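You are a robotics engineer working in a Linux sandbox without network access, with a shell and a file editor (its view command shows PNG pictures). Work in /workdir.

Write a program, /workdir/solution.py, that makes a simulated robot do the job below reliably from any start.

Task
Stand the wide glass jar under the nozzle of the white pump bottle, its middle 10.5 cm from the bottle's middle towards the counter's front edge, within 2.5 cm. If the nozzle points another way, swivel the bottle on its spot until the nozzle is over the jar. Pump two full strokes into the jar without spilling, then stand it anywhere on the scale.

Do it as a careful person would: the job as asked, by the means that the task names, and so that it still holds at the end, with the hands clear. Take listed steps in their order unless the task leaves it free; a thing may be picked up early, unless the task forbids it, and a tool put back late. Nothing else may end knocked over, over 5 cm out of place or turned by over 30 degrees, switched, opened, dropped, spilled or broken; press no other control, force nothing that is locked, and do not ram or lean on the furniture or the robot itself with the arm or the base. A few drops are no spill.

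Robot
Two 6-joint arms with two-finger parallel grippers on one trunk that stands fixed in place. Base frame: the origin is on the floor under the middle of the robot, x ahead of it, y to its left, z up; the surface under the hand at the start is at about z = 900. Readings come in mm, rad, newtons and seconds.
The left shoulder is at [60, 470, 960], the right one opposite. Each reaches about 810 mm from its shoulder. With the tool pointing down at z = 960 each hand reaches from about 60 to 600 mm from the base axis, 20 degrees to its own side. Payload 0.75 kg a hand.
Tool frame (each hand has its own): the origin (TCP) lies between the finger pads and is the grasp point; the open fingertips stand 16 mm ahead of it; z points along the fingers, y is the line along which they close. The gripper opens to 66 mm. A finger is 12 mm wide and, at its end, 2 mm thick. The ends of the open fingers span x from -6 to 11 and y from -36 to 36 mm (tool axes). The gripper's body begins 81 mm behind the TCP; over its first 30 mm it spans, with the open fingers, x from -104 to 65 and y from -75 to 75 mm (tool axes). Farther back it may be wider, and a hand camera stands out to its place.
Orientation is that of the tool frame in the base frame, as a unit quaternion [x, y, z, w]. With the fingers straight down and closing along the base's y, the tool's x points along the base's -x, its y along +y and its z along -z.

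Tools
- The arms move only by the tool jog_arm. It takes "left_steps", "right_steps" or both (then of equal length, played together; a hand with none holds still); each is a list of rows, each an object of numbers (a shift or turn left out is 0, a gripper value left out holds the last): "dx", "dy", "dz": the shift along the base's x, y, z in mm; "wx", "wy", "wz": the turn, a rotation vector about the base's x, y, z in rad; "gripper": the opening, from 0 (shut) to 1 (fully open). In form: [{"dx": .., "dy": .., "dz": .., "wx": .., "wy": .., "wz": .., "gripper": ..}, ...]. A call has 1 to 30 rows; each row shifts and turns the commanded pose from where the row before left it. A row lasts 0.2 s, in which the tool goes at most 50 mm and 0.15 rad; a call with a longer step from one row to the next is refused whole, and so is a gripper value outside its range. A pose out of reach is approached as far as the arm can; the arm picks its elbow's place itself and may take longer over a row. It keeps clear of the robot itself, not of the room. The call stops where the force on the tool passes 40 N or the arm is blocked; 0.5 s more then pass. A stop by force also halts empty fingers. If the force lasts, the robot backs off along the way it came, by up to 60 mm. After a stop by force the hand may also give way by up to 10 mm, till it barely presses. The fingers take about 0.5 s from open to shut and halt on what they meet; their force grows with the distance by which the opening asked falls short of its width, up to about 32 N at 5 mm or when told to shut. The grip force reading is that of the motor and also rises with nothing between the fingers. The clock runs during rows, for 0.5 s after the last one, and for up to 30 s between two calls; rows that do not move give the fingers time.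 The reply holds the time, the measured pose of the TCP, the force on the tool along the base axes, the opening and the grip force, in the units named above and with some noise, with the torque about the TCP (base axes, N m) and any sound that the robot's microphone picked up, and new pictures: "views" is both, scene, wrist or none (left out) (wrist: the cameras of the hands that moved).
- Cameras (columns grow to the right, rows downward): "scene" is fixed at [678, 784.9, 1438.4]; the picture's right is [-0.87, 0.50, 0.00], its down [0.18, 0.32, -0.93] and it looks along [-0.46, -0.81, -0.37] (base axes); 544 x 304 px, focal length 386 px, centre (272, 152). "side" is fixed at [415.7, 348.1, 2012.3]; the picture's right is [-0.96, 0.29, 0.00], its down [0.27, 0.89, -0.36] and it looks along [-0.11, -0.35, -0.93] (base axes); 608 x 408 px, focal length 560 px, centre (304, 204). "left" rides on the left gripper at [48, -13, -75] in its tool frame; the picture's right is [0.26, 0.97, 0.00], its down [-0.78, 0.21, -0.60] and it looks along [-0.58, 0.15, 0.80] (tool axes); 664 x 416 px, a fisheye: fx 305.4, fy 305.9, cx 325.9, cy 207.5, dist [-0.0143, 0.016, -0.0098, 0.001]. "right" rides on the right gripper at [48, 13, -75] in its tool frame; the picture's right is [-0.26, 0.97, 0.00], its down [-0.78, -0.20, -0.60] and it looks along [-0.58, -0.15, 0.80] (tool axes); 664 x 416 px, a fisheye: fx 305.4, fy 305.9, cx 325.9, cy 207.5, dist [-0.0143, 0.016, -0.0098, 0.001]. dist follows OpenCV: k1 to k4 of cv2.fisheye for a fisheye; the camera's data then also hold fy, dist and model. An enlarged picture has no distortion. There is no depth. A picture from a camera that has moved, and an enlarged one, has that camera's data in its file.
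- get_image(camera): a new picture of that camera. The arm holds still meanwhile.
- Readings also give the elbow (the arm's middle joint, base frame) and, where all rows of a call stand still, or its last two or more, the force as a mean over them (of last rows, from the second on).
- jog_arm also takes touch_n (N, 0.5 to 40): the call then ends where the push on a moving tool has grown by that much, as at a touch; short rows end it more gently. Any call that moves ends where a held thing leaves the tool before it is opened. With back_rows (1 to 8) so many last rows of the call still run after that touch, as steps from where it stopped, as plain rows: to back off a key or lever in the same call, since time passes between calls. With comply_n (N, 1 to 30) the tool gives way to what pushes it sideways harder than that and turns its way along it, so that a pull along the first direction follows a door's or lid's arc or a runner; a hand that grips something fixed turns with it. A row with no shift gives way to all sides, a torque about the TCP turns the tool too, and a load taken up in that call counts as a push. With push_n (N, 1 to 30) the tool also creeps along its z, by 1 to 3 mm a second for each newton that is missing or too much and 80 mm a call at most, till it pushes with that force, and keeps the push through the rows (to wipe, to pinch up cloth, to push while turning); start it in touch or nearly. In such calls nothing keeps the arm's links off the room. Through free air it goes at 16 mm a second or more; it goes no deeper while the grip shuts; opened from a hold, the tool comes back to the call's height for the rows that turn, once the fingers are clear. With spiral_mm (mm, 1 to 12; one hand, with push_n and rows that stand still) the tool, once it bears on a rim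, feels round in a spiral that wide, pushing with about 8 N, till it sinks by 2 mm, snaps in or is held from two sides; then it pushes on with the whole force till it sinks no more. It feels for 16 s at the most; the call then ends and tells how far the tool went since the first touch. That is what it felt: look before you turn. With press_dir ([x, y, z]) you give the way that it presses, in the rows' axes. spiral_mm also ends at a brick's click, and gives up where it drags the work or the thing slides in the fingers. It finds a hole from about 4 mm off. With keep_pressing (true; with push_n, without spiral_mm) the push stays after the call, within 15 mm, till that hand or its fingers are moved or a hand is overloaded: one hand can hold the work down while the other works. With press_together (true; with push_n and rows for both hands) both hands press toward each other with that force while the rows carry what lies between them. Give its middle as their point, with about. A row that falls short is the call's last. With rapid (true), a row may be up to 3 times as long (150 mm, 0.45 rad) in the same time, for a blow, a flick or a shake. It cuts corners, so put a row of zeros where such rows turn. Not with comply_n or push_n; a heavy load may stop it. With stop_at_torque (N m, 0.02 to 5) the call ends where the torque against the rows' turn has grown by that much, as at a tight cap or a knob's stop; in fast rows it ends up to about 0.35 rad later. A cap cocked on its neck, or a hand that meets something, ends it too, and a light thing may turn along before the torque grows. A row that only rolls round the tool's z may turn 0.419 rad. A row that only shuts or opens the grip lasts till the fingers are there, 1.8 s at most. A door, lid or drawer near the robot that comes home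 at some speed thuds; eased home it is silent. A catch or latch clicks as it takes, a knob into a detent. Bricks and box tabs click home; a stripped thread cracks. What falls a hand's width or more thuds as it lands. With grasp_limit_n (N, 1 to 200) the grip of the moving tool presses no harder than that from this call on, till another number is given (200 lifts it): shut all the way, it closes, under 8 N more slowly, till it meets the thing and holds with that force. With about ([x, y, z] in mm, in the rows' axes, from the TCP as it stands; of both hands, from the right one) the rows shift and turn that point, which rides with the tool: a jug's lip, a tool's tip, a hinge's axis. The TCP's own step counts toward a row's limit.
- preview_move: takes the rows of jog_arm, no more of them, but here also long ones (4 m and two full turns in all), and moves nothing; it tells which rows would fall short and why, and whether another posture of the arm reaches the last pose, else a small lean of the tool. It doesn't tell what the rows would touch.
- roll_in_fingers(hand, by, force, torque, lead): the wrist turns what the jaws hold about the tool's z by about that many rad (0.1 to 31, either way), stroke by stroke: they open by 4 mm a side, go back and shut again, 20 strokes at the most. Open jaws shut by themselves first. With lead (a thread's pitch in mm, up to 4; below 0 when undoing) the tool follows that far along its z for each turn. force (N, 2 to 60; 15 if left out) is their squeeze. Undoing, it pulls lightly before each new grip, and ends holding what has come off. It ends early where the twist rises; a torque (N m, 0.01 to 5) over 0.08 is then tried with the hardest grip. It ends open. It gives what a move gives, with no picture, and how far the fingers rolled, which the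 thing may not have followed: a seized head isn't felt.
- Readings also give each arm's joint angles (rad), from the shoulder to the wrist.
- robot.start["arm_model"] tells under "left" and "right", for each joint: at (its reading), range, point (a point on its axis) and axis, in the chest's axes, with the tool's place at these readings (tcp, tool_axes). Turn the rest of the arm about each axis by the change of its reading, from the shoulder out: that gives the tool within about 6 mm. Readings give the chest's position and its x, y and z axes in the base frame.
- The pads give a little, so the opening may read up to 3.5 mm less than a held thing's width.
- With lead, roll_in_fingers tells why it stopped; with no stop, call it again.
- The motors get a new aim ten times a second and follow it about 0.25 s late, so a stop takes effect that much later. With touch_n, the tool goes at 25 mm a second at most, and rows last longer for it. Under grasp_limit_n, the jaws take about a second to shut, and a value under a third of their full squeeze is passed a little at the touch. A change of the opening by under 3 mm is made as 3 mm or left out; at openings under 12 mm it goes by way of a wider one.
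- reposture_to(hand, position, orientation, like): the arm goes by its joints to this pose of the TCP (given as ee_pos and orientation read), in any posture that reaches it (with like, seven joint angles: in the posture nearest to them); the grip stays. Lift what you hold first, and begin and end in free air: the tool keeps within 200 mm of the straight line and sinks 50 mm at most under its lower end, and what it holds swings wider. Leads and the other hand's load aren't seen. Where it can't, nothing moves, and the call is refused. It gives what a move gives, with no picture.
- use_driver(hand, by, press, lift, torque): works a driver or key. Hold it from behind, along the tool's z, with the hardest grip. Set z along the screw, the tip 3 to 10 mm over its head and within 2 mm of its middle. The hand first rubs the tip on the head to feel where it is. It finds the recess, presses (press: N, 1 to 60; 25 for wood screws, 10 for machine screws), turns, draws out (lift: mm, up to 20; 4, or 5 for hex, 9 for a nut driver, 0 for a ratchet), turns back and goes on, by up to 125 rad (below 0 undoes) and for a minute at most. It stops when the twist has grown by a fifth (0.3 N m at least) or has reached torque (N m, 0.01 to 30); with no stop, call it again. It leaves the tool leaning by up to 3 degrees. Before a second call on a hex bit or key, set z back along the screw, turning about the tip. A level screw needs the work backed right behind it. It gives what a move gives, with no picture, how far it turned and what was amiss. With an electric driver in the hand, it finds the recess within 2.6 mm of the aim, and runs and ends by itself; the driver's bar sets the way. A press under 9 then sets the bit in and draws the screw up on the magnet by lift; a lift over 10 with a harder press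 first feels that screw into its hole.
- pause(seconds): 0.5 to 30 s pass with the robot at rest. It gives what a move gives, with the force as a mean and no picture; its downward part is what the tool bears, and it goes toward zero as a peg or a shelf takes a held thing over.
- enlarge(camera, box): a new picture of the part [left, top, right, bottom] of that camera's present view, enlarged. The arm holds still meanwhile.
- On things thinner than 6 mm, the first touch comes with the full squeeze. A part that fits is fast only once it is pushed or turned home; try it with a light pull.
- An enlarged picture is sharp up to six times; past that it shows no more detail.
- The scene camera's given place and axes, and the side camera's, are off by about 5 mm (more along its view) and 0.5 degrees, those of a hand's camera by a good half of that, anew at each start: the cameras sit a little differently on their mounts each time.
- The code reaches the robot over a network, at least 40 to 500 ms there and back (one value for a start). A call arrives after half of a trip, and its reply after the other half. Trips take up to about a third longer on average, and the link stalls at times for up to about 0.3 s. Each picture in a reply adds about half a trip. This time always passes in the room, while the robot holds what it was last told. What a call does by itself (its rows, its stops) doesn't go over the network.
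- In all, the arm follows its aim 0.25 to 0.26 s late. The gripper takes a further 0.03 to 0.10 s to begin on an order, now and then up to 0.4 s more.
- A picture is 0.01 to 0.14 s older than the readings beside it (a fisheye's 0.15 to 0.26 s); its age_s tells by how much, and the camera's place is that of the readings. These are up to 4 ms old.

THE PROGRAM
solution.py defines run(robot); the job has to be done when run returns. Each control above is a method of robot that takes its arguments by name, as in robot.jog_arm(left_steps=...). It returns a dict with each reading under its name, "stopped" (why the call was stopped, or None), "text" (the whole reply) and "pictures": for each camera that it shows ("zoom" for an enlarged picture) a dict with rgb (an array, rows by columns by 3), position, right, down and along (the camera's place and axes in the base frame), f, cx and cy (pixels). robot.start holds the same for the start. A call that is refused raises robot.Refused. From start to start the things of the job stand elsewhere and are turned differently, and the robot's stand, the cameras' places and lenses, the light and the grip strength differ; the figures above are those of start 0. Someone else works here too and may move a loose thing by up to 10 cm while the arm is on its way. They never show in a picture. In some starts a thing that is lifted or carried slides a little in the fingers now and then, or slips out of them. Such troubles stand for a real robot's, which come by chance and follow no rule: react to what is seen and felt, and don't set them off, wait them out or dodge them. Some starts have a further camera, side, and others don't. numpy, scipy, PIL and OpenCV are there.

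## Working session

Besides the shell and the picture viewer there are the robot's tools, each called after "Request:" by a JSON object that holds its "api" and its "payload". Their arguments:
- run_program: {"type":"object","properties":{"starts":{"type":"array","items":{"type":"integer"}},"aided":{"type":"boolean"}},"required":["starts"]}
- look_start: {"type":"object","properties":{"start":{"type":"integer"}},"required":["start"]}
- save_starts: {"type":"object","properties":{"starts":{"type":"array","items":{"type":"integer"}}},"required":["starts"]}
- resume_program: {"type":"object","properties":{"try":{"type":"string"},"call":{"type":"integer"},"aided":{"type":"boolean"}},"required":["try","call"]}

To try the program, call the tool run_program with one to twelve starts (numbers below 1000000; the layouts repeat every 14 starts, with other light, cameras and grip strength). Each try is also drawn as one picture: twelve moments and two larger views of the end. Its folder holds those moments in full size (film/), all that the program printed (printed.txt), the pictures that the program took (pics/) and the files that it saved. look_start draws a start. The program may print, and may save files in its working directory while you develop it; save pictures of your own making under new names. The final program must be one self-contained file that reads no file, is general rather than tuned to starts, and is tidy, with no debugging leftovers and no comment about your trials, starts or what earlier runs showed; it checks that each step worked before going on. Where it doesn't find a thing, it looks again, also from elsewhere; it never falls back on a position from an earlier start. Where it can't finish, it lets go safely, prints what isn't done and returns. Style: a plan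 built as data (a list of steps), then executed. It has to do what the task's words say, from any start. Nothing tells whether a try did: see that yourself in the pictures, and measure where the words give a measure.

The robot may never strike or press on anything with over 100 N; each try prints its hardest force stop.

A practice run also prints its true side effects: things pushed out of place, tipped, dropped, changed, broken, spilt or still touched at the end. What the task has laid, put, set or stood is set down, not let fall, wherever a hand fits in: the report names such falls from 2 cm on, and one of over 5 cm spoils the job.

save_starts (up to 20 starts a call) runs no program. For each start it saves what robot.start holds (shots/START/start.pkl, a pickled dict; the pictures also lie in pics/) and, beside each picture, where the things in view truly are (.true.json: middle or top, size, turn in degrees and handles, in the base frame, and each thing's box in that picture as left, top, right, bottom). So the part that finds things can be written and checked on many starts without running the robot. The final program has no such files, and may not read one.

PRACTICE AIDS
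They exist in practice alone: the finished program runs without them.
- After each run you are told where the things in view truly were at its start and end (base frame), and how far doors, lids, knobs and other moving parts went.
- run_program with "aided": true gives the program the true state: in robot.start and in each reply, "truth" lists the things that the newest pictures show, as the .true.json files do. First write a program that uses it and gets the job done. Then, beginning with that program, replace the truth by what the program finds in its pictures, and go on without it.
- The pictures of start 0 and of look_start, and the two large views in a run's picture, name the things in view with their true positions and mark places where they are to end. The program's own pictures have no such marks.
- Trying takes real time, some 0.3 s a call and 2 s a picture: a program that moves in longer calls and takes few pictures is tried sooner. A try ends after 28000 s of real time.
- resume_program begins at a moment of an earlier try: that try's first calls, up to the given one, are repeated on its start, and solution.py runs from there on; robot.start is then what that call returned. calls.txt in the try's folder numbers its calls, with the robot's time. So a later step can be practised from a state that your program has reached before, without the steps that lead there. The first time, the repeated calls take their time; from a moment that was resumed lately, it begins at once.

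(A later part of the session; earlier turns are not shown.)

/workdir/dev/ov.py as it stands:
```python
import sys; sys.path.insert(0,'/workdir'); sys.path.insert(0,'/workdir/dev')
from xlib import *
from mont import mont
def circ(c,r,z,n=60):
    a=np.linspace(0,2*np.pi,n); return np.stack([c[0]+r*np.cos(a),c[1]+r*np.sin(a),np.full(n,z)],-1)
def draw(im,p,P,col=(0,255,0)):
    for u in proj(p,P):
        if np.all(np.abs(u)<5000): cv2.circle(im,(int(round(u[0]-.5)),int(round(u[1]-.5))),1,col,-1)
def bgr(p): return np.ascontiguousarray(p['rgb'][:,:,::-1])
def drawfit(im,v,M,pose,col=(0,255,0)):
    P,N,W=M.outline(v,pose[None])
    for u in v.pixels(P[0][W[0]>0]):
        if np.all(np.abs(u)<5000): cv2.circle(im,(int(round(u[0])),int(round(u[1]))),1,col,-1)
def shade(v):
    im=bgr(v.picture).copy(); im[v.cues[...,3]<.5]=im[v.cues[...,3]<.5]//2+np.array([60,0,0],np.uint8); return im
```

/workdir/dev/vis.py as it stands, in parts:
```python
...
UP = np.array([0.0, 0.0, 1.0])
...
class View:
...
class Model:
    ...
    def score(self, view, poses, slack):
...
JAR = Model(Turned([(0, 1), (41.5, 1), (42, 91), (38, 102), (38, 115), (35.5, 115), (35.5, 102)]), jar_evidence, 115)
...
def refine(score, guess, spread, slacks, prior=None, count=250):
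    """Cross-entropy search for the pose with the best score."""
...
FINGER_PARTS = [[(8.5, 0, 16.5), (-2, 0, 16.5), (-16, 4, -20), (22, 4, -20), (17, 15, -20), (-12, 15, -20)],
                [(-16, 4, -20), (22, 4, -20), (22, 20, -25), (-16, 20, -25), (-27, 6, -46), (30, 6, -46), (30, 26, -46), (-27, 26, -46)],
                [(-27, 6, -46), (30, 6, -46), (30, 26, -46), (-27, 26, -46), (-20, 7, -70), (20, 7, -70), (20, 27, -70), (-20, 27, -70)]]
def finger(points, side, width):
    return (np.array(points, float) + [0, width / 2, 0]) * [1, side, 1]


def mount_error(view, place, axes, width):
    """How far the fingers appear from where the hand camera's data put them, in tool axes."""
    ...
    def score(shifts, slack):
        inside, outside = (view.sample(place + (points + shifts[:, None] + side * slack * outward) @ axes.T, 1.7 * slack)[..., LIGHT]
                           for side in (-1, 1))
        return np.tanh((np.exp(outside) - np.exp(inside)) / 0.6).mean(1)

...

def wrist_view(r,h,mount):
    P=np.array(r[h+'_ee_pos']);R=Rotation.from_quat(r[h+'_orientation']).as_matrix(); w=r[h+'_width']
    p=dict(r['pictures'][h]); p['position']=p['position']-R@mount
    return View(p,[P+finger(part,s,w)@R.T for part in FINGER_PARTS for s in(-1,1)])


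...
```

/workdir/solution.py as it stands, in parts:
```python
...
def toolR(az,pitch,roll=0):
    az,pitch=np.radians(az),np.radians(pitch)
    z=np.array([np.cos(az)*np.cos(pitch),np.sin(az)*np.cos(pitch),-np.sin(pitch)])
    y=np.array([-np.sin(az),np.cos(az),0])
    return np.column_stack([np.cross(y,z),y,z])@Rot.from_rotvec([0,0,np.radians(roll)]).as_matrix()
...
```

View /workdir/start0/pics/000_scene.png

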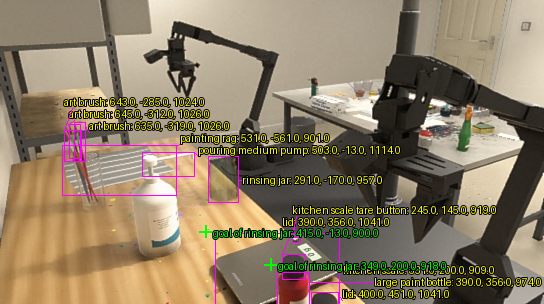

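View /workdir/start0/pics/000_side.png

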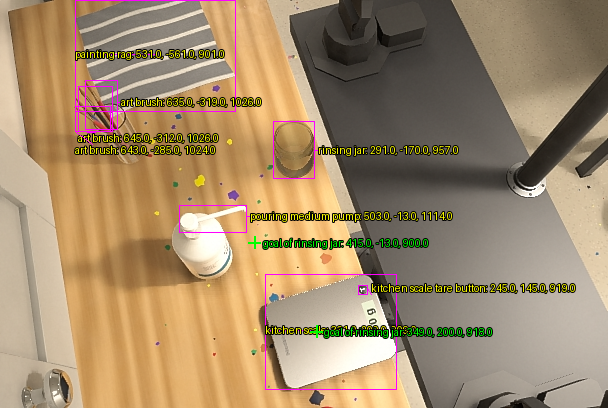

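```bash
cd /workdir; cat runs/006_start2/printed.txt; cat summ.py; cat dev/t7.py; cat dev/t9.py; cat dev/sheet.py; python3 summ.py | head -40
```

```text
pre        t=3.0 r cmd [ 282.7 -172.3 1064. ] err [-1.  -2.1  2. ] rot [ 0.5 -0.2 -0.6] F [1.1, -0.8, 5.8] w 45.9 0.0 
  fix      t=3.8 r cmd [ 283.7 -170.1 1062.1] err [-2.5 -1.1 -1.2] rot [ 0.4 -0.1  0.1] F [-5.7, -6.6, -4.0] w 45.9 0.1 
  fix      t=4.6 r cmd [ 285.2 -171.2 1065.2] err [-2.7 -1.  -3.2] rot [0.2 0.2 0.4] F [-7.2, -7.0, -8.0] w 45.9 0.1 
      truth jar [290.0, -127.0, 957.0] 0 pump [[528.0, 24.0, 1126.0]] -0.0
      truth jar [290.0, -127.0, 957.0] 0 pump [[528.0, 24.0, 1126.0]] -0.0
pre2       t=6.0 r cmd [ 250.6 -124.  1042.4] err [-1.5 -4.1 -2.1] rot [-0.5  0.1 -0.2] F [-4.0, -11.1, -3.9] w 45.9 0.1 
  fix      t=6.8 r cmd [ 252.1 -120.  1041.2] err [-1.9 -3.6 -2.3] rot [-0.4  0.  -0.3] F [-4.2, -10.0, -2.5] w 45.9 0.0 
      truth jar [290.0, -127.0, 957.0] 0 pump [[528.0, 24.0, 1126.0]] -0.0
in         t=8.3 r cmd [ 262.4 -105.1 1008.3] err [-3.5  0.6  3.1] rot [ 0.6 -0.3  0.2] F [-1.2, 0.2, 6.6] w 45.9 0.0 
  fix      t=9.1 r cmd [ 266.  -105.6 1002.9] err [-3.2 -0.1  0.8] rot [ 0.2 -0.3  0.1] F [-4.5, -4.6, -0.5] w 45.9 0.1 
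      truth jar [290.0, -127.0, 957.0] 0 pump [[528.0, 24.0, 1126.0]] -0.0
shut       t=10.9 r cmd [ 266.  -105.6 1002.9] err [-2.9 -0.3 -0.4] rot [ 0.2 -0.1  0. ] F [-0.8, -0.2, 3.0] w 4.1 28.8 
      truth jar [296.0, -119.0, 965.0] 13 pump [[528.0, 24.0, 1126.0]] -0.0
lift       t=12.5 r cmd [ 266.  -105.6 1032.9] err [ -3.   -1.9 -19.4] rot [-1.8  1.1 -0.1] F [-0.2, 1.5, -11.6] w 4.1 29.4 
      truth jar [295.0, -122.0, 976.0] 13 pump [[528.0, 24.0, 1126.0]] -0.0
carry      t=14.9 r cmd [ 361.4    0.9 1045.4] err [-5.  -1.9 -8.8] rot [-0.6  0.6 -0. ] F [-10.1, -15.0, -7.4] w 4.1 29.1 
  fix      t=15.7 r cmd [ 366.5    2.9 1034.8] err [-3.1 -0.2 -3.8] rot [-0.4  0.5 -0.4] F [0.1, 2.1, 5.3] w 4.1 29.2 
  fix      t=16.5 r cmd [ 364.5    1.1 1029.8] err [-2.5 -0.3 -9.1] rot [-0.7  0.5 -0.2] F [2.7, 5.3, 3.9] w 4.1 29.0 
  fix      t=17.3 r cmd [ 364.     1.3 1035.1] err [ -2.5  -1.  -15.2] rot [-1.2  0.7 -0.1] F [1.7, 4.2, 0.8] w 4.1 29.1 
      truth jar [395.0, -14.0, 983.0] 14 pump [[528.0, 24.0, 1126.0]] -0.0
under      t=19.2 r cmd [ 396.4   45.9 1041.2] err [ -4.4  -1.7 -10.1] rot [-0.5  0.6 -0.1] F [-14.9, -19.7, -9.8] w 4.1 28.8 
  fix      t=20.1 r cmd [ 400.9   47.7 1036.1] err [-5.2 -1.8 -7.1] rot [-0.8  0.9 -0.1] F [-6.9, -7.7, 0.3] w 4.1 29.1 
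  fix      t=20.9 r cmd [ 401.6   47.7 1033.1] err [-5.  -0.2 -8.8] rot [-0.5  1.  -0.1] F [2.6, 6.0, 4.5] w 4.1 28.7 
      truth jar [430.0, 33.0, 986.0] 13 pump [[528.0, 24.0, 1126.0]] -0.0
down       t=22.4 r cmd [ 401.6   47.7 1024.1] err [-4.7  0.9 -4.5] rot [-0.2  0.7 -0.2] F [0.9, 4.8, 5.8] w 4.1 29.4 
down       t=23.6 r cmd [ 401.6   47.7 1015.1] err [-5.1 -0.  -7.4] rot [-0.4  0.6 -0.3] F [3.0, 6.2, 4.0] w 4.1 29.5 
down       t=24.7 r cmd [ 401.6   47.7 1006.1] err [-4.8  0.9 -3.8] rot [-0.1  0.4 -0.2] F [5.7, 10.2, 12.5] w 4.1 29.4 
down       t=25.9 r cmd [401.6  47.7 997.1] err [-5.2  1.4  5. ] rot [ 0.6 -0.  -0.2] F [4.3, 10.5, 17.0] w 4.1 28.8 
down       t=27.1 r cmd [401.6  47.7 988.1] err [-6.   0.9 13.8] rot [ 1.4 -0.6 -0.1] F [1.0, 5.9, 20.9] w 4.1 28.9 
      truth jar [429.0, 34.0, 965.0] 15 pump [[529.0, 24.0, 1126.0]] -0.0
open       t=28.8 r cmd [401.6  47.7 988.1] err [-3.4 -0.4  2.7] rot [ 0.7 -0.4  0.2] F [0.9, 2.8, 9.3] w 33.0 0.1 
      truth jar [433.0, 28.0, 964.0] 11 pump [[529.0, 24.0, 1126.0]] -0.0
out        t=30.9 r cmd [ 380.9   14.5 1046.2] err [  0.1   2.6 -23.7] rot [-1.5  1.2  0.1] F [8.7, 13.9, -1.4] w 33.3 0.1 
      truth jar [432.0, 27.0, 964.0] 11 pump [[529.0, 24.0, 1126.0]] -0.0
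away       t=34.1 r cmd [ 300. -300. 1130.] err [ 0.2  3.5 -2.7] rot [-0.1  0.5  0.2] F [9.0, 6.3, 5.9] w 33.0 0.0 
      truth jar [434.0, 41.0, 957.0] 0 pump [[529.0, 24.0, 1126.0]] -0.0
via        t=37.0 l cmd [ 330.  330. 1220.] err [ 2.2  0.7 -3.3] rot [0.3 0.9 0.2] F [9.6, -2.2, 11.6] w 7.5 0.2 
      truth jar [434.0, 41.0, 957.0] 0 pump [[529.0, 24.0, 1126.0]] -0.0
prepump    t=39.9 l cmd [ 488.2   61.9 1180.3] err [-0.6  4.9 -7. ] rot [0.5 1.  0. ] F [-11.0, 11.8, -7.3] w 7.5 0.0 
  fix      t=40.7 l cmd [ 488.8   57.1 1184. ] err [ 0.   2.1 -6.9] rot [0.4 0.7 0.1] F [-11.4, 13.2, -6.9] w 7.5 0.1 
      truth jar [434.0, 41.0, 957.0] 0 pump [[529.0, 24.0, 1126.0]] -0.0
over       t=42.2 l cmd [ 531.6   20.6 1163.9] err [-1.4 -0.7 -8.6] rot [ 0.2  0.5 -0.1] F [-16.0, 14.1, -9.1] w 7.5 0.1 
      truth jar [434.0, 41.0, 957.0] 0 pump [[529.0, 24.0, 1126.0]] -0.0
press      t=43.5 l cmd [ 531.6   20.6 1155.9] err [-0.5 -1.4 -2. ] rot [-0.1  0.2 -0.1] F [3.2, -3.8, 8.0] w 7.5 0.1 
      truth jar [434.0, 41.0, 957.0] 0 pump [[529.0, 24.0, 1126.0]] -0.0
press      t=44.6 l cmd [ 531.6   20.6 1147.9] err [-0.  -2.2 -0.7] rot [-0.1  0.1 -0.1] F [2.7, -2.9, 7.6] w 7.5 0.2 
      truth jar [434.0, 41.0, 957.0] 0 pump [[529.0, 24.0, 1126.0]] -0.0
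press      t=45.7 l cmd [ 531.6   20.6 1139.9] err [ 0.4 -2.1 -1.7] rot [-0.1  0.1 -0.1] F [5.0, -3.4, 8.1] w 7.5 0.0 
      truth jar [434.0, 41.0, 957.0] 0 pump [[529.0, 24.0, 1125.0]] 1.2
press      t=46.8 l cmd [ 531.6   20.6 1131.9] err [ 0.7 -2.4  1.4] rot [-0.2 -0.2 -0.1] F [5.3, -7.5, 10.9] w 7.5 0.1 
      truth jar [434.0, 41.0, 957.0] 0 pump [[530.0, 24.0, 1120.0]] 6.0
press      t=47.9 l cmd [ 531.6   20.6 1123.9] err [ 1.  -2.6  4.9] rot [-0.7 -0.7 -0.1] F [9.5, -11.6, 14.0] w 7.1 0.1 
      truth jar [434.0, 41.0, 957.0] 0 pump [[530.0, 23.0, 1116.0]] 10.4
press      t=49.0 l cmd [ 531.6   20.6 1115.9] err [ 1.  -2.6 10.4] rot [-1.1 -1.2 -0.1] F [10.3, -8.2, 15.0] w 7.1 0.1 
      truth jar [434.0, 41.0, 957.0] 0 pump [[530.0, 24.0, 1113.0]] 12.7
press      t=50.1 l cmd [ 531.6   20.6 1107.9] err [ 0.4 -2.4 16.5] rot [-1.4 -1.7 -0.2] F [9.0, -8.9, 16.6] w 7.1 0.0 
      truth jar [434.0, 41.0, 957.0] 0 pump [[530.0, 24.0, 1112.0]] 14.5
press      t=51.2 l cmd [ 531.6   20.6 1099.9] err [ 0.2 -2.1 22.3] rot [-1.9 -2.2 -0.1] F [10.1, -9.4, 19.3] w 7.1 0.1 
      truth jar [434.0, 41.0, 957.0] 0 pump [[529.0, 24.0, 1109.0]] 16.6
press      t=52.3 l cmd [ 531.6   20.6 1091.9] err [-0.4 -1.3 27.5] rot [-2.3 -2.9 -0.2] F [17.1, -15.2, 21.2] w 7.1 0.0 
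      truth jar [434.0, 41.0, 957.0] 0 pump [[529.0, 24.0, 1106.0]] 19.6
press      t=53.4 l cmd [ 531.6   20.6 1083.9] err [-0.4 -1.8 34.6] rot [-2.9 -3.5 -0.1] F [15.1, -13.6, 23.5] w 7.1 0.1 
      truth jar [434.0, 41.0, 957.0] 0 pump [[529.0, 24.0, 1106.0]] 20.0
      truth jar [434.0, 41.0, 957.0] 0 pump [[529.0, 24.0, 1106.0]] 20.0
up         t=56.1 l cmd [ 531.6   20.6 1173.9] err [-0.2 -2.3 -8.3] rot [ 0.2  0.4 -0.1] F [-16.6, 15.1, -10.2] w 7.5 0.0 
      truth jar [434.0, 41.0, 957.0] 0 pump [[529.0, 24.0, 1126.0]] -0.0
push       t=60.0 l cmd [ 531.6   20.6 1173.9] err [  0.4  -2.7 -54.5] rot [-2.3 -2.7 -0.3] F [15.8, -14.6, 20.8] w 7.1 0.1 
time: 60.0
left_ee_pos: [532.0, 17.9, 1119.4]
left_orientation: [0.304, 0.752, -0.217, 0.543]
left_contact_force: [15.8, -14.6, 20.8]
left_mean force: [8.11, -8.18, 12.68]
left_ft_torque: [0.22, 0.22, -0.04]
left_width: 7.1
left_finger_force: 0.1
left_joint angles: [0.764, 0.377, 0.0, 1.307, -0.002, 0.208, -0.003]
left_elbow: [180.1, 355.1, 1217.0]
right_ee_pos: [297.7, -298.9, 1127.3]
right_orientation: [-0.464, 0.834, 0.147, 0.261]
right_contact_force: [3.4, 0.7, 0.5]
right_mean force: [3.74, 1.8, 0.42]
right_ft_torque: [-0.01, -0.11, -0.06]
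right_width: 33.0
right_finger_force: 0.2
right_joint angles: [0.394, -0.543, 0.0, 1.967, 0.361, 1.227, -0.66]
right_elbow: [-36.1, -510.1, 1248.0]
left joints allow a turn about the tool's z of: [2.967, -3.142]
chest position: [-0.2, -0.3, 960.1]
chest axes: [[1.0, 0.0, 0.0001], [0.0, 1.0, 0.0002], [-0.0001, -0.0002, 1.0]]
      truth jar [434.0, 41.0, 957.0] 0 pump [[529.0, 24.0, 1107.0]] 19.3
up         t=61.8 l cmd [ 531.6   20.6 1223.9] err [ -0.4  -1.6 -85.9] rot [-0.  0. -0.] F [-12.2, 13.7, -5.5] w 7.5 0.1 
      truth jar [434.0, 41.0, 957.0] 0 pump [[529.0, 24.0, 1124.0]] 1.8
import json,pickle,sys,glob,os
import numpy as np
for s in sorted(int(x) for x in os.listdir('shots')):
    d=pickle.load(open(f'shots/{s}/start.pkl','rb'))
    T=json.load(open(f'shots/{s}/pics/000_scene.true.json'))['things']
    print('==',s,list(d['pictures']), 'L',d['left_ee_pos'],'R',d['right_ee_pos'],'chest',d['chest position'])
    for c in ('scene','side'):
        if c in d['pictures']:
            p=d['pictures'][c]; print('   ',c,p['position'],p['along'],p['f'],p['rgb'].shape)
    for t in T:
        n=t['name']
        if n in('lid','art brush','kitchen scale tare button'): continue
        if 'pump' in n:
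            h=np.array(t['handles'][0]);c=np.array(t['centre']); v=c-h
            print('   ',n,t['centre'],t['handles'],'noz',round(np.degrees(np.arctan2(v[1],v[0]))),round(np.hypot(*v[:2])),t['shut_open'])
        else: print('   ',n,t.get('centre',t.get('top')),t.get('size'),t.get('yaw'))
from ov import *
from vis import *
import os,json,time
S=sorted(int(x) for x in os.listdir('shots'))
def truth(s):
    T={t['name']:t for t in json.load(open(f'shots/{s}/pics/000_scene.true.json'))['things']}
    return np.array(T['rinsing jar']['centre'][:2]),np.array(T['pouring medium pump']['handles'][0][:2]),np.array(T['kitchen scale']['centre'][:2])
xs,ys=np.meshgrid(np.arange(200,760,7.),np.arange(-420,420,7.)); G=np.zeros((xs.size,6)); G[:,0]=xs.ravel();G[:,1]=ys.ravel();G[:,2]=900
if __name__=='__main__':
  for s in S[:int(sys.argv[1])]:
    d=pickle.load(open(f'shots/{s}/start.pkl','rb')); J,B,_=truth(s); line=f'{s:3d}'
    t=time.time()
    for name,M,C in (('J',JAR,J),('B',BOTTLE,B)):
        for c in('scene','side'):
            v=View(d['pictures'][c]); sc=M.score(v,G,4); dist=np.hypot(*(G[:,:2]-C).T)
            i=np.argmax(np.where(dist<35,sc,-9)); k=np.argmax(np.where(dist>60,sc,-9))
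            p,f=refine(lambda P,sl:M.score(v,P,sl),G[i],[5,5,0,0,0,0],[3,2,2,1],count=100)
            line+=f' | {name}{c} {sc[i]:.2f}/{sc[k]:.2f} {f:.2f} e({p[0]-C[0]:4.0f},{p[1]-C[1]:4.0f})'
    print(line,round(time.time()-t,1))
from ov import *
from vis import *
import glob
np.set_printoptions(suppress=True,precision=1,linewidth=200)
ims=[];lab=[]
for run in sys.argv[1:]:
    L=pickle.load(open(glob.glob(f'runs/{run}*/log.pkl')[0],'rb')); r=L[0][1]; mt={}
    for h in('left','right'):
        mt[h],f=mount_error(View(r['pictures'][h]),np.array(r[h+'_ee_pos']),Rot.from_quat(r[h+'_orientation']).as_matrix(),r[h+'_width']); print(h,mt[h],f)
    T={};t=''
    for i,(tag,r) in enumerate(L):
        if 'left_ee_pos' in r: last=r
        if tag.strip() not in('','img','fix'): t=tag
        T.update({x['name']:x for x in r.get('truth',[])})
        for h in('left','right'):
            if h in r['pictures'] and i>0:
                rr=dict(last); rr['pictures']=r['pictures']; v=wrist_view(rr,h,mt[h]); im=shade(v)
                J=np.array(T['rinsing jar']['centre'])-[0,0,57]; B=np.array([*T['pouring medium pump']['handles'][0][:2],900])
                a,fa=fit_near(JAR,v,J,25,5 if T['rinsing jar']['tilt']<3 else 10); b,fb=fit_near(BOTTLE,v,B,35)
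                drawfit(im,v,JAR,a); drawfit(im,v,BOTTLE,b,(0,0,255)); ims.append(im); lab.append(f'{run} {i} {t}')
                print(f'{i:3d} {t:8s} J {fa:.2f}',a[:3]-J,np.degrees(a[3:5]),T['rinsing jar']['tilt'],f'  B {fb:.2f}',b[:3]-B,np.degrees(b[3:5]))
mont(ims[:16],'v/a.png',4,0.75,lab)
from ov import *
import glob
def sheet(run,cams,out,cols=3,scale=1,sel=None):
    L=pickle.load(open(glob.glob(f'runs/{run}*/log.pkl')[0],'rb')); ims=[];lab=[];t=''
    for i,(tag,r) in enumerate(L):
        if tag.strip() not in('','img','fix'): t=tag
        for c in cams:
            if c in r['pictures'] and i>0: ims.append(bgr(r['pictures'][c])); lab.append(f'{len(ims)-1} {i} {t} {c}')
    if sel: ims=[ims[i] for i in sel]; lab=[lab[i] for i in sel]
    print(len(ims)); mont(ims,out,cols,scale,lab)
if __name__=='__main__':
    a=sys.argv; sheet(a[1],a[2].split(','),a[3],int(a[4]),float(a[5]),eval(a[6]) if len(a)>6 else None)
== 0 ['scene', 'right', 'left', 'side'] L [300.4, 469.8, 1158.0] R [300.3, -470.3, 1158.7] chest [-0.2, 0.2, 959.9]
    scene [ 678.   784.9 1438.4] [-0.4638 -0.8068 -0.366 ] 386.1 (304, 544, 3)
    side [ 415.7  348.1 2012.3] [-0.1051 -0.3453 -0.9326] 560.5 (408, 608, 3)
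    rinsing jar [291.0, -170.0, 957.0] [84.0, 84.0, 115.0] -90.0
    supply counter [490.0, 0.0, 900.0] [1460.0, 460.0] -90.0
    pouring medium pump [503.0, -13.0, 1114.0] [[520.0, -13.0, 1126.0]] noz 180 17 [0.0, 20.0]
    kitchen scale pan [349.0, 200.0, 918.0] [146.0, 140.0] -90.0
    large paint bottle [400.0, 451.0, 974.0] [51.0, 51.0, 148.0] -98.0
    large paint bottle [390.0, 356.0, 974.0] [51.0, 51.0, 148.0] -67.0
    large paint bottle [421.0, 576.0, 974.0] [51.0, 51.0, 148.0] -94.0
    painting rag [531.0, -561.0, 901.0] None None
    kitchen scale [331.0, 200.0, 909.0] [170.0, 220.0, 18.0] -90.0
== 1 ['scene', 'right', 'left', 'side'] L [300.7, 470.3, 1158.4] R [300.2, -470.1, 1158.4] chest [0.1, 0.1, 960.0]
    scene [ 675.4 -798.8 1408.2] [-0.4633  0.8496 -0.252 ] 417.6 (304, 544, 3)
    side [ 370.1  -75.8 2083.3] [-0.1209  0.088  -0.9888] 560.5 (408, 608, 3)
    rinsing jar [310.0, -151.0, 957.0] [84.0, 84.0, 115.0] -90.0
    supply counter [490.0, 0.0, 900.0] [1460.0, 460.0] -90.0
    pouring medium pump [502.0, 25.0, 1114.0] [[519.0, 25.0, 1126.0]] noz 180 17 [0.0, 20.0]
    kitchen scale pan [368.0, 219.0, 918.0] [146.0, 140.0] -90.0
    large paint bottle [418.0, 470.0, 974.0] [51.0, 51.0, 148.0] -98.0
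    large paint bottle [409.0, 375.0, 974.0] [51.0, 51.0, 148.0] -67.0
    large paint bottle [440.0, 595.0, 974.0] [51.0, 51.0, 148.0] -94.0
    kitchen scale [350.0, 219.0, 909.0] [170.0, 220.0, 18.0] -90.0
    painting rag [531.0, -561.0, 901.0] None None
== 2 ['scene', 'right', 'left', 'side'] L [300.4, 470.5, 1157.8] R [300.4, -469.6, 1158.5] chest [-0.1, -0.2, 960.1]
    scene [ 519.6 -822.7 1515.7] [-0.2123  0.8877 -0.4085] 377.0 (304, 544, 3)
    side [ -30.1   56.2 2024.4] [ 0.427  -0.056  -0.9025] 484.2 (408, 608, 3)
    rinsing jar [331.0, -161.0, 957.0] [84.0, 84.0, 115.0] -83.0
    supply counter [490.0, 0.0, 900.0] [1460.0, 460.0] -90.0
    pouring medium pump [511.0, 24.0, 1114.0] [[528.0, 24.0, 1126.0]] noz 180 17 [0.0, 20.0]
    kitchen scale pan [352.0, 200.0, 918.0] [146.0, 140.0] -90.0
    large paint bottle [402.0, 451.0, 974.0] [51.0, 51.0, 148.0] -98.0
    large paint bottle [392.0, 356.0, 974.0] [51.0, 51.0, 148.0] -67.0
    large paint bottle [423.0, 576.0, 974.0] [51.0, 51.0, 148.0] -94.0
    painting rag [531.0, -561.0, 901.0] None None
    kitchen scale [334.0, 200.0, 909.0] [170.0, 220.0, 18.0] -90.0
== 3 ['scene', 'right', 'left', 'side'] L [300.7, 470.3, 1157.8] R [300.4, -469.9, 1158.2] chest [-0.0, -0.1, 960.1]
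    scene [ 517.5 -882.  1307.4] [-0.2189  0.9649 -0.1453] 417.6 (304, 544, 3)
    side [ -58.    48.9 2011. ] [ 0.4693 -0.0502 -0.8816] 483.0 (408, 608, 3)
    rinsing jar [326.0, -150.0, 957.0] [84.0, 84.0, 115.0] -83.0Traceback (most recent call last):
  File "/workdir/summ.py", line 16, in <module>
    else: print('   ',n,t.get('centre',t.get('top')),t.get('size'),t.get('yaw'))
          ~~~~~^^^^^^^^^^^^^^^^^^^^^^^^^^^^^^^^^^^^^^^^^^^^^^^^^^^^^^^^^^^^^^^^^
BrokenPipeError: [Errno 32] Broken pipe
```

```bash
cd /workdir; python3 - <<'E'
import json,pickle,numpy as np
for s in range(14):
    T={t['name']:t for t in json.load(open(f'shots/{s}/pics/000_scene.true.json'))['things']}
    J=np.array(T['rinsing jar']['centre'][:2]);B=np.array(T['pouring medium pump']['handles'][0][:2]);S=np.array(T['kitchen scale']['centre'][:2]);G=B-[105,0]
    L=np.array([60,470]);R=np.array([60,-470]); n=np.linalg.norm
    print(s,J,B,S,T['kitchen scale']['yaw'],T['supply counter'].get('top',T['supply counter'].get('centre')),'goal R/L',n(G-R).round(),n(G-L).round(),'bottle R/L',n(B-R).round(),n(B-L).round())
d=pickle.load(open('shots/0/start.pkl','rb'))
print(d.keys()); import pprint; pprint.pprint(d['arm_model']['left'],width=200)
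E
cat runs/006_start2/calls.txt | head -20; ls runs/006_start2 runs/006_start2/pics | head -40
```

```text
0 [ 291. -170.] [520. -13.] [331. 200.] -90.0 [490.0, 0.0, 900.0] goal R/L 579.0 599.0 bottle R/L 648.0 667.0
1 [ 310. -151.] [519.  25.] [350. 219.] -90.0 [490.0, 0.0, 900.0] goal R/L 609.0 569.0 bottle R/L 675.0 639.0
2 [ 331. -161.] [528.  24.] [334. 200.] -90.0 [490.0, 0.0, 900.0] goal R/L 613.0 575.0 bottle R/L 680.0 646.0
3 [ 326. -150.] [537.  13.] [350. 200.] -90.0 [490.0, 0.0, 900.0] goal R/L 610.0 589.0 bottle R/L 679.0 661.0
4 [ 325. -120.] [552.  35.] [365. 250.] -90.0 [490.0, 50.0, 900.0] goal R/L 636.0 582.0 bottle R/L 705.0 657.0
5 [ 293. -170.] [522.  19.] [333. 200.] -90.0 [490.0, 0.0, 900.0] goal R/L 605.0 575.0 bottle R/L 673.0 646.0
6 [ 295. -118.] [528.  63.] [339. 250.] -90.0 [490.0, 50.0, 900.0] goal R/L 645.0 545.0 bottle R/L 709.0 620.0
7 [ 371. -112.] [520.  35.] [350. 267.] -90.0 [490.0, 50.0, 900.0] goal R/L 617.0 561.0 bottle R/L 683.0 633.0
8 [ 296. -162.] [536.  15.] [350. 200.] -90.0 [490.0, 0.0, 900.0] goal R/L 611.0 587.0 bottle R/L 680.0 658.0
9 [ 387. -163.] [575.  15.] [400. 207.] -90.0 [540.0, 0.0, 900.0] goal R/L 635.0 612.0 bottle R/L 707.0 687.0
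10 [ 341. -110.] [517.  45.] [350. 250.] -90.0 [490.0, 50.0, 900.0] goal R/L 624.0 552.0 bottle R/L 689.0 624.0
11 [ 360. -103.] [593.  31.] [400. 267.] -90.0 [540.0, 50.0, 900.0] goal R/L 659.0 613.0 bottle R/L 731.0 691.0
12 [ 310. -170.] [530.  14.] [350. 200.] -90.0 [490.0, 0.0, 900.0] goal R/L 606.0 584.0 bottle R/L 675.0 655.0
13 [ 322. -170.] [522.  15.] [362. 200.] -90.0 [490.0, 0.0, 900.0] goal R/L 602.0 578.0 bottle R/L 670.0 648.0
dict_keys(['stopped', 'text', 'time', 'left_ee_pos', 'left_orientation', 'left_contact_force', 'left_ft_torque', 'left_width', 'left_finger_force', 'left_joint angles', 'left_elbow', 'right_ee_pos', 'right_orientation', 'right_contact_force', 'right_ft_torque', 'right_width', 'right_finger_force', 'right_joint angles', 'right_elbow', 'chest position', 'chest axes', 'pictures', 'arm_model'])
{'at': [0.00209, -0.3358, 0.0, 1.58458, -0.0014, 1.90119, 0.00279],
 'axis': [[0.0, 0.0, -1.0], [0.0021, 1.0, 0.0], [0.0, 0.0, 0.0], [0.0021, 1.0, 0.0], [-0.9486, 0.002, -0.3164], [0.0017, 1.0, 0.0013], [0.0085, -0.0013, 1.0]],
 'point': [[60.0, 470.0, -48.1], [60.0, 470.0, 0.0], [60.0, 470.0, 0.0], [17.4, 470.1, 302.9], [207.1, 469.7, 366.1], [302.0, 469.5, 397.8], [301.1, 469.6, 293.0]],
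 'range': [[-3.05433, 3.05433], [-1.81514, 1.22173], [0.0, 0.0], [0.03491, 3.10669], [-3.05433, 3.05433], [-1.8326, 2.19911], [-3.05433, 3.05433]],
 'slides': [False, False, False, False, False, False, False],
 'tcp': [300.4, 469.7, 198.0],
 'tool_axes': [[-1.0, -0.0019, 0.0077], [-0.0019, 1.0, 0.0013], [-0.0077, 0.0013, -1.0]]}
1 3.0 s jog_arm
2 3.8 s jog_arm
3 4.6 s jog_arm
4 4.7 s get_image
5 4.8 s get_image
6 6.0 s jog_arm
7 6.8 s jog_arm
8 6.8 s get_image
9 8.3 s jog_arm
10 9.1 s jog_arm
11 9.1 s get_image
12 9.2 s enlarge
13 10.9 s jog_arm
14 10.9 s get_image
15 11.1 s enlarge
16 12.5 s jog_arm
17 12.6 s get_image
18 12.7 s enlarge
19 14.9 s jog_arm
20 15.7 s jog_arm
runs/006_start2:
calls.txt
film
film.png
log.pkl
pics
printed.txt
solution.py

runs/006_start2/pics:
000_left.json
000_left.png
000_right.json
000_right.png
000_scene.json
000_scene.png
000_side.json
000_side.png
004_right.json
004_right.png
005_scene.json
005_scene.png
008_right.json
008_right.png
011_right.json
011_right.png
012_zoom.json
012_zoom.png
015_right.json
015_right.png
016_zoom.json
016_zoom.png
018_right.json
018_right.png
019_zoom.json
019_zoom.png
025_right.json
025_right.png
029_right.json
029_right.png
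```

```bash
mkdir -p /workdir/src && cd /workdir && python3 - <<'E'
s=open('dev/vis.py').read()
s=s[:s.index('def wrist_view')].rstrip()+'\n'
open('src/a.py','w').write(s)
E
cat > src/b.py <<'E'


class Trouble(Exception):
    """A step did not go as it should."""


def tool_axes(heading, pitch):
    """The tool's axes when it points along heading, tipped down by pitch (rad), and closes level."""
    return Rotation.from_euler("ZY", [heading, np.pi / 2 + pitch]).as_matrix()


def level(heading):
    return np.array([np.cos(heading), np.sin(heading), 0.0])


def bearing(v):
    return np.arctan2(v[1], v[0])


class Arm:
    def __init__(self, robot, name, side):
        self.robot, self.name = robot, name
        self.shoulder = np.array([60.0, 470.0 * side, 960.0])
        self.read(robot.start)
        self.aimed_axes = self.axes
        self.home = self.place, self.axes
        self.mount, _ = mount_error(View(robot.start["pictures"][name]), self.place, self.axes, self.width)

    def read(self, reply):
        self.place = np.array(reply[f"{self.name}_ee_pos"], float)
        self.axes = Rotation.from_quat(reply[f"{self.name}_orientation"]).as_matrix()
        self.width = reply[f"{self.name}_width"]

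    def jog(self, rows, **options):
        for first in range(0, len(rows), 30):
            reply = self.robot.jog_arm(**{f"{self.name}_steps": rows[first:first + 30]}, **options)
            self.read(reply)
            if reply["stopped"]:
                self.aimed_axes = self.axes
                raise Trouble(f"the {self.name} arm was stopped: {reply['stopped']}")

    def follow(self, poses, pace):
        rows, place = [], self.place
        for next_place, next_axes in poses:
            shift, turn = next_place - place, Rotation.from_matrix(next_axes @ self.aimed_axes.T).as_rotvec()
            count = int(max(np.linalg.norm(shift) / pace, np.linalg.norm(turn) * 300 / pace)) + 1
            rows += [dict(zip(("dx", "dy", "dz", "wx", "wy", "wz"), (np.r_[shift, turn] / count).tolist()))] * count
            place, self.aimed_axes = next_place, next_axes
        self.jog(rows)

    def shift(self, by, pace=8):
        self.follow([(self.place + by, self.aimed_axes)], pace)

    def go(self, place, axes=None, pace=30, within=6, via=()):
        self.follow([*via, (place, self.aimed_axes if axes is None else axes)], pace)
        for _ in range(3):
            if np.linalg.norm(place - self.place) > within:
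                self.shift(place - self.place, min(pace, 10))

    def grip(self, width):
        self.jog([{"gripper": width / 66}] + [{"dz": 0}] * 3)

    def view(self):
        picture = dict(self.robot.get_image(camera=self.name)["pictures"][self.name])
        picture["position"] = picture["position"] - self.axes @ self.mount
        return View(picture, [self.place + finger(part, side, self.width) @ self.axes.T for part in FINGER_PARTS for side in (-1, 1)])


def fit_near(M,v,foot,wide,tilt=5):
    g=np.arange(-wide,wide+1,5.); X=np.stack(np.meshgrid(g,g,np.arange(-15,16,5.)),-1).reshape(-1,3)+foot
    G=np.hstack([X,0*X]); sc=M.score(v,G,4); best=G[np.argmax(sc)]
    prior=lambda P:0.006*(((P[:,3:5]/np.radians(tilt))**2).sum(1)+((P[:,2]-foot[2])/12)**2)
    return refine(lambda P,sl:M.score(v,P,sl),best,[5,5,5,np.radians(tilt),np.radians(tilt),0],[4,4,3,3,2,2,2,1.5,1.5,1,1,1,1],prior)
E
cat > dev/harness.py <<'E'


import pickle as _pickle, time as _time
class Spy:
    """dev only: records every call"""
    def __init__(s,robot):
        s._r=robot; s.start=robot.start; s.Refused=robot.Refused; s.log=[('start',{},robot.start)]; s.tag=''; s.T={}
        s._truth(robot.start)
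    def _truth(s,r):
        for t in r.get('truth') or []: s.T[t['name']]=t
    def __getattr__(s,n):
        f=getattr(s._r,n)
        def call(**k):
            r=f(**k); s.log.append((s.tag+':'+n,k,r)); s._truth(r); return r
        return call
    def save(s): _pickle.dump(s.log,open('log.pkl','wb'))
    def jar(s):
        j=s.T['rinsing jar']; return np.array(j['centre']),j.get('tilt')
np.set_printoptions(suppress=True,precision=1,linewidth=200)
E
cat > dev/e1.py <<'E'
def run(robot):
    r=Spy(robot)
    try: main(r)
    finally: r.save()
def main(r):
    a=Arm(r,'right',-1); print('mount',a.mount)
    def pose(jar,pitch,h):
        lean=Rotation.from_rotvec(jar[3:]).as_matrix(); rim=jar[:3]+[0,0,115]
        hd=bearing(rim-a.shoulder); hd+=np.arcsin(36.5/np.linalg.norm((rim-a.shoulder)[:2]))
        R=lean@tool_axes(hd,np.radians(pitch)); return rim+36.5*R[:,1]+h*lean[:,2],R,lean[:,2],lean@level(hd)
    def tr(t):
        r.get_image(camera='scene'); print('   ',t,'tcp',a.place,'w',a.width,'jar',*r.jar())
    for pitch,h in [(50,6),(50,10),(50,1),(50,-15),(42,6),(58,6)]:
        r.tag=f'{pitch},{h}'; print('== pitch',pitch,'h',h)
        r.get_image(camera='scene'); J=r.jar()[0]; jar=np.r_[J[:2],900,0,0,0]
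        p,R,up,f=pose(jar,pitch,h); a.go(p+70*up-50*f,R); a.grip(40)
        for off in (35*UP-10*f,0*UP,0*UP):
            jar,sc=fit_near(JAR,a.view(),jar[:3],110 if off[2] else 10); p,R,up,f=pose(jar,pitch,h)
            print('  fit',round(sc,2),jar[:3]-[*r.jar()[0][:2],900],np.degrees(jar[3:5]),'hand-want',a.place-p)
            if np.linalg.norm(a.place-p-off)>3: a.go(p+off,R,pace=8,within=2.5)
        jar,sc=fit_near(JAR,a.view(),jar[:3],10); p,R,up,f=pose(jar,pitch,h)
        print('  fit',round(sc,2),jar[:3]-[*r.jar()[0][:2],900],np.degrees(jar[3:5]),'hand-want',a.place-p)
        tr('in'); z0=a.place.copy()
        a.grip(0); tr('shut')
        try:
            a.go(a.place+15*UP,pace=6,within=4); tr('lift'); a.view()
            a.go(a.place+[30,30,0],pace=12); a.go(z0+15*UP,pace=12); tr('back')
            a.shift((z0[2]-a.place[2]-6)*UP,4); print('      z',a.place[2]-z0[2])
            for i in range(6):
                z=a.place[2]; a.shift(-6*UP,3); print('      z',a.place[2]-z0[2])
                if z-a.place[2]<2: break
            a.shift(8*UP); tr('down')
        except Trouble as e: print(e)
        a.grip(40); tr('open')
        a.go(a.place+(45-h)*UP,pace=8); tr('up')
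E
cat src/a.py src/b.py dev/harness.py dev/e1.py > solution.py; python3 -c "
import solution,numpy as np,sys
sys.path.insert(0,'dev'); import xlib
print(np.abs(solution.tool_axes(np.radians(58),np.radians(50))-xlib.toolR(58,50)).max())"
```

```text
2.220446049250313e-16
```

Request:
{"api": "run_program", "payload": {"starts": [3], "aided": true}}

```text
start 3: the program ran to its end; ended at 297 s after 235 calls; force stops 0; side effects: spilled 12 ml or g; medium pump was pressed out of turn; something was spilt; picture: runs/007_start3/film.png
truly, at the start (base frame, mm): rinsing jar middle [326.0, -150.0, 957.0], turned -83.0 degrees; supply counter top [490.0, 0.0, 900.0], turned -90.0 degrees; pouring medium pump middle [520.0, 13.0, 1114.0], slid to -0.0 (shut 0.0, open 20.0); kitchen scale pan top [368.0, 200.0, 918.0], turned -90.0 degrees; lid middle [418.0, 451.0, 1041.0], turned -98.0 degrees; lid middle [409.0, 356.0, 1041.0], turned -67.0 degrees; lid middle [440.0, 576.0, 1041.0], turned -93.0 degrees; large paint bottle middle [418.0, 451.0, 974.0], turned -98.0 degrees; large paint bottle middle [409.0, 356.0, 974.0], turned -67.0 degrees; large paint bottle middle [440.0, 576.0, 974.0], turned -93.0 degrees; painting rag middle [531.0, -561.0, 901.0], its own corners [[360.0, -419.0, 902.0], [389.0, -721.0, 902.0], [692.0, -697.0, 901.0], [663.0, -396.0, 901.0]], 100% lying open; kitchen scale middle [350.0, 200.0, 909.0], turned -90.0 degrees; art brush middle [635.0, -319.0, 1026.0], turned -72.0 degrees; art brush middle [645.0, -312.0, 1026.0], turned -40.0 degrees; kitchen scale tare button middle [264.0, 145.0, 919.0], slid to -0.0 (shut 0.0, open 2.0); art brush middle [643.0, -285.0, 1024.0], turned 5.0 degrees
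truly, at the end (base frame, mm): rinsing jar middle [371.0, -78.0, 957.0], turned -22.0 degrees; supply counter top [490.0, 0.0, 900.0], turned -90.0 degrees; pouring medium pump middle [519.0, 14.0, 1115.0], slid to -0.0 (shut 0.0, open 20.0); kitchen scale pan top [368.0, 200.0, 918.0], turned -90.0 degrees; pouring medium bottle middle [535.0, 8.0, 991.0], turned -110.0 degrees; lid middle [418.0, 451.0, 1041.0], turned -98.0 degrees; lid middle [409.0, 356.0, 1041.0], turned -67.0 degrees; lid middle [440.0, 576.0, 1041.0], turned -93.0 degrees; kitchen scale middle [350.0, 200.0, 909.0], turned -90.0 degrees; large paint bottle middle [418.0, 451.0, 974.0], turned -98.0 degrees; kitchen scale tare button middle [264.0, 145.0, 919.0], slid to -0.0 (shut 0.0, open 2.0); large paint bottle middle [409.0, 356.0, 974.0], turned -67.0 degrees; large paint bottle middle [440.0, 576.0, 974.0], turned -93.0 degrees; art brush middle [643.0, -285.0, 1024.0], turned 5.0 degrees; tall glass middle [628.0, -299.0, 975.0], turned -90.0 degrees; art brush middle [650.0, -295.0, 1026.0], turned 8.0 degrees
truly, parts that move: pouring medium pump slides from 0 (shut) to 20 (open) mm: -0 at the start, -0 to 20 on the way, -0 at the end; kitchen scale tare button slides from 0 (shut) to 2 (open) mm: -0 at the start, -0 to -0 on the way, -0 at the end
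7] hand-want [-31.7 -49.1  75.9]
  fit 0.41 [ 5.6  1.1 -2.8] [ 2.5 -3.2] hand-want [-7.1 -8.1 31.8]
  fit 0.39 [ 7.1  3.9 -0.5] [-4.6  0.6] hand-want [0.8 0.8 2.7]
  fit 0.37 [10.5  7.4 -1.6] [-5.4  2.1] hand-want [-2.2 -2.5  3.2]
    in tcp [ 320.6  -43.5 1001. ] w 39.4 jar [344. -66. 958.] 1
    shut tcp [ 321.4  -45.4 1001.4] w 10.4 jar [346. -72. 960.] 4
    lift tcp [ 322.9  -46.5 1016.7] w 6.1 jar [359. -66. 978.] 13
    back tcp [ 320.7  -43.8 1014.6] w 6.1 jar [356. -64. 976.] 13
      z 5.7000000000000455
      z 2.8999999999999773
      z 2.6000000000000227
    down tcp [ 318.1  -43.9 1003.3] w 6.1 jar [355. -63. 965.] 15
    open tcp [ 317.9  -44.1 1003.7] w 40.0 jar [361. -65. 964.] 11
    up tcp [ 318.8  -43.3 1064.3] w 40.0 jar [367. -54. 957.] 0
== pitch 42 h 6
  fit 0.42 [10.3  3.3 -7.8] [ 4.4 -0.5] hand-want [-37.6 -46.4  76.1]
  fit 0.42 [ 4.6 -0.1 -3.9] [ 1.7 -2. ] hand-want [ 2.1 -6.1 32.2]
  fit 0.42 [ 6.1  1.5 -1.8] [ 1.3 -1.7] hand-want [-1.9 -1.7 -3.4]
  fit 0.44 [ 3.7 -0.4 -1.1] [ 1.  -1.5] hand-want [ 1.2  2.  -0.9]
    in tcp [ 341.1  -32.7 1018.5] w 40.0 jar [367. -54. 957.] 0
    shut tcp [ 342.1  -31.9 1017. ] w 3.8 jar [385. -51. 965.] 14
    lift tcp [ 343.1  -30.3 1030.2] w 3.8 jar [385. -51. 978.] 13
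    back tcp [ 341.   -32.4 1037.7] w 3.8 jar [383. -53. 986.] 13
      z 12.900000000000091
      z 9.0
      z 2.8999999999999773
      z -1.2999999999999545
      z -1.6000000000000227
    down tcp [ 338.4  -30.8 1016.6] w 3.8 jar [382. -49. 965.] 14
    open tcp [ 338.5  -30.7 1017. ] w 40.0 jar [390. -53. 962.] 8
    up tcp [ 339.4  -29.8 1055.9] w 40.0 jar [394. -48. 957.] 0
== pitch 58 h 6
  fit 0.3 [ 86.   30.7 -26.7] [-1.5 -0.3] hand-want [-115.7  -74.7  101.8]
  fit 0.11 [ 88.2  41.  -42.2] [4.8 0.1] hand-want [ -7.7 -17.   47.4]
  fit 0.09 [ 95.7  40.8 -44.5] [-7.2 -5.4] hand-want [-6.7  0.2  9. ]
  fit 0.18 [110.4  48.3 -55.9] [ 4.1 -5.1] hand-want [-15.7  -4.1   6.9]
    in tcp [460.3  19.4 971.1] w 40.0 jar [394. -48. 957.] 0
    shut tcp [460.7  18.5 971.2] w 0.0 jar [394. -48. 957.] 0
    lift tcp [460.4  18.5 983.5] w 0.0 jar [394. -48. 957.] 0
    back tcp [461.5  15.2 987.6] w 0.0 jar [372. -77. 957.] 0
      z 7.5
      z 3.3999999999999773
      z 1.2999999999999545
      z -0.8999999999999773
      z -2.800000000000068
    down tcp [456.7  25.9 969.6] w 0.0 jar [372. -78. 958.] 0
    open tcp [455.3  26.5 969.7] w 40.0 jar [371. -78. 957.] 0
    up tcp [ 455.    27.1 1008.7] w 40.0 jar [371. -78. 957.] 0
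```

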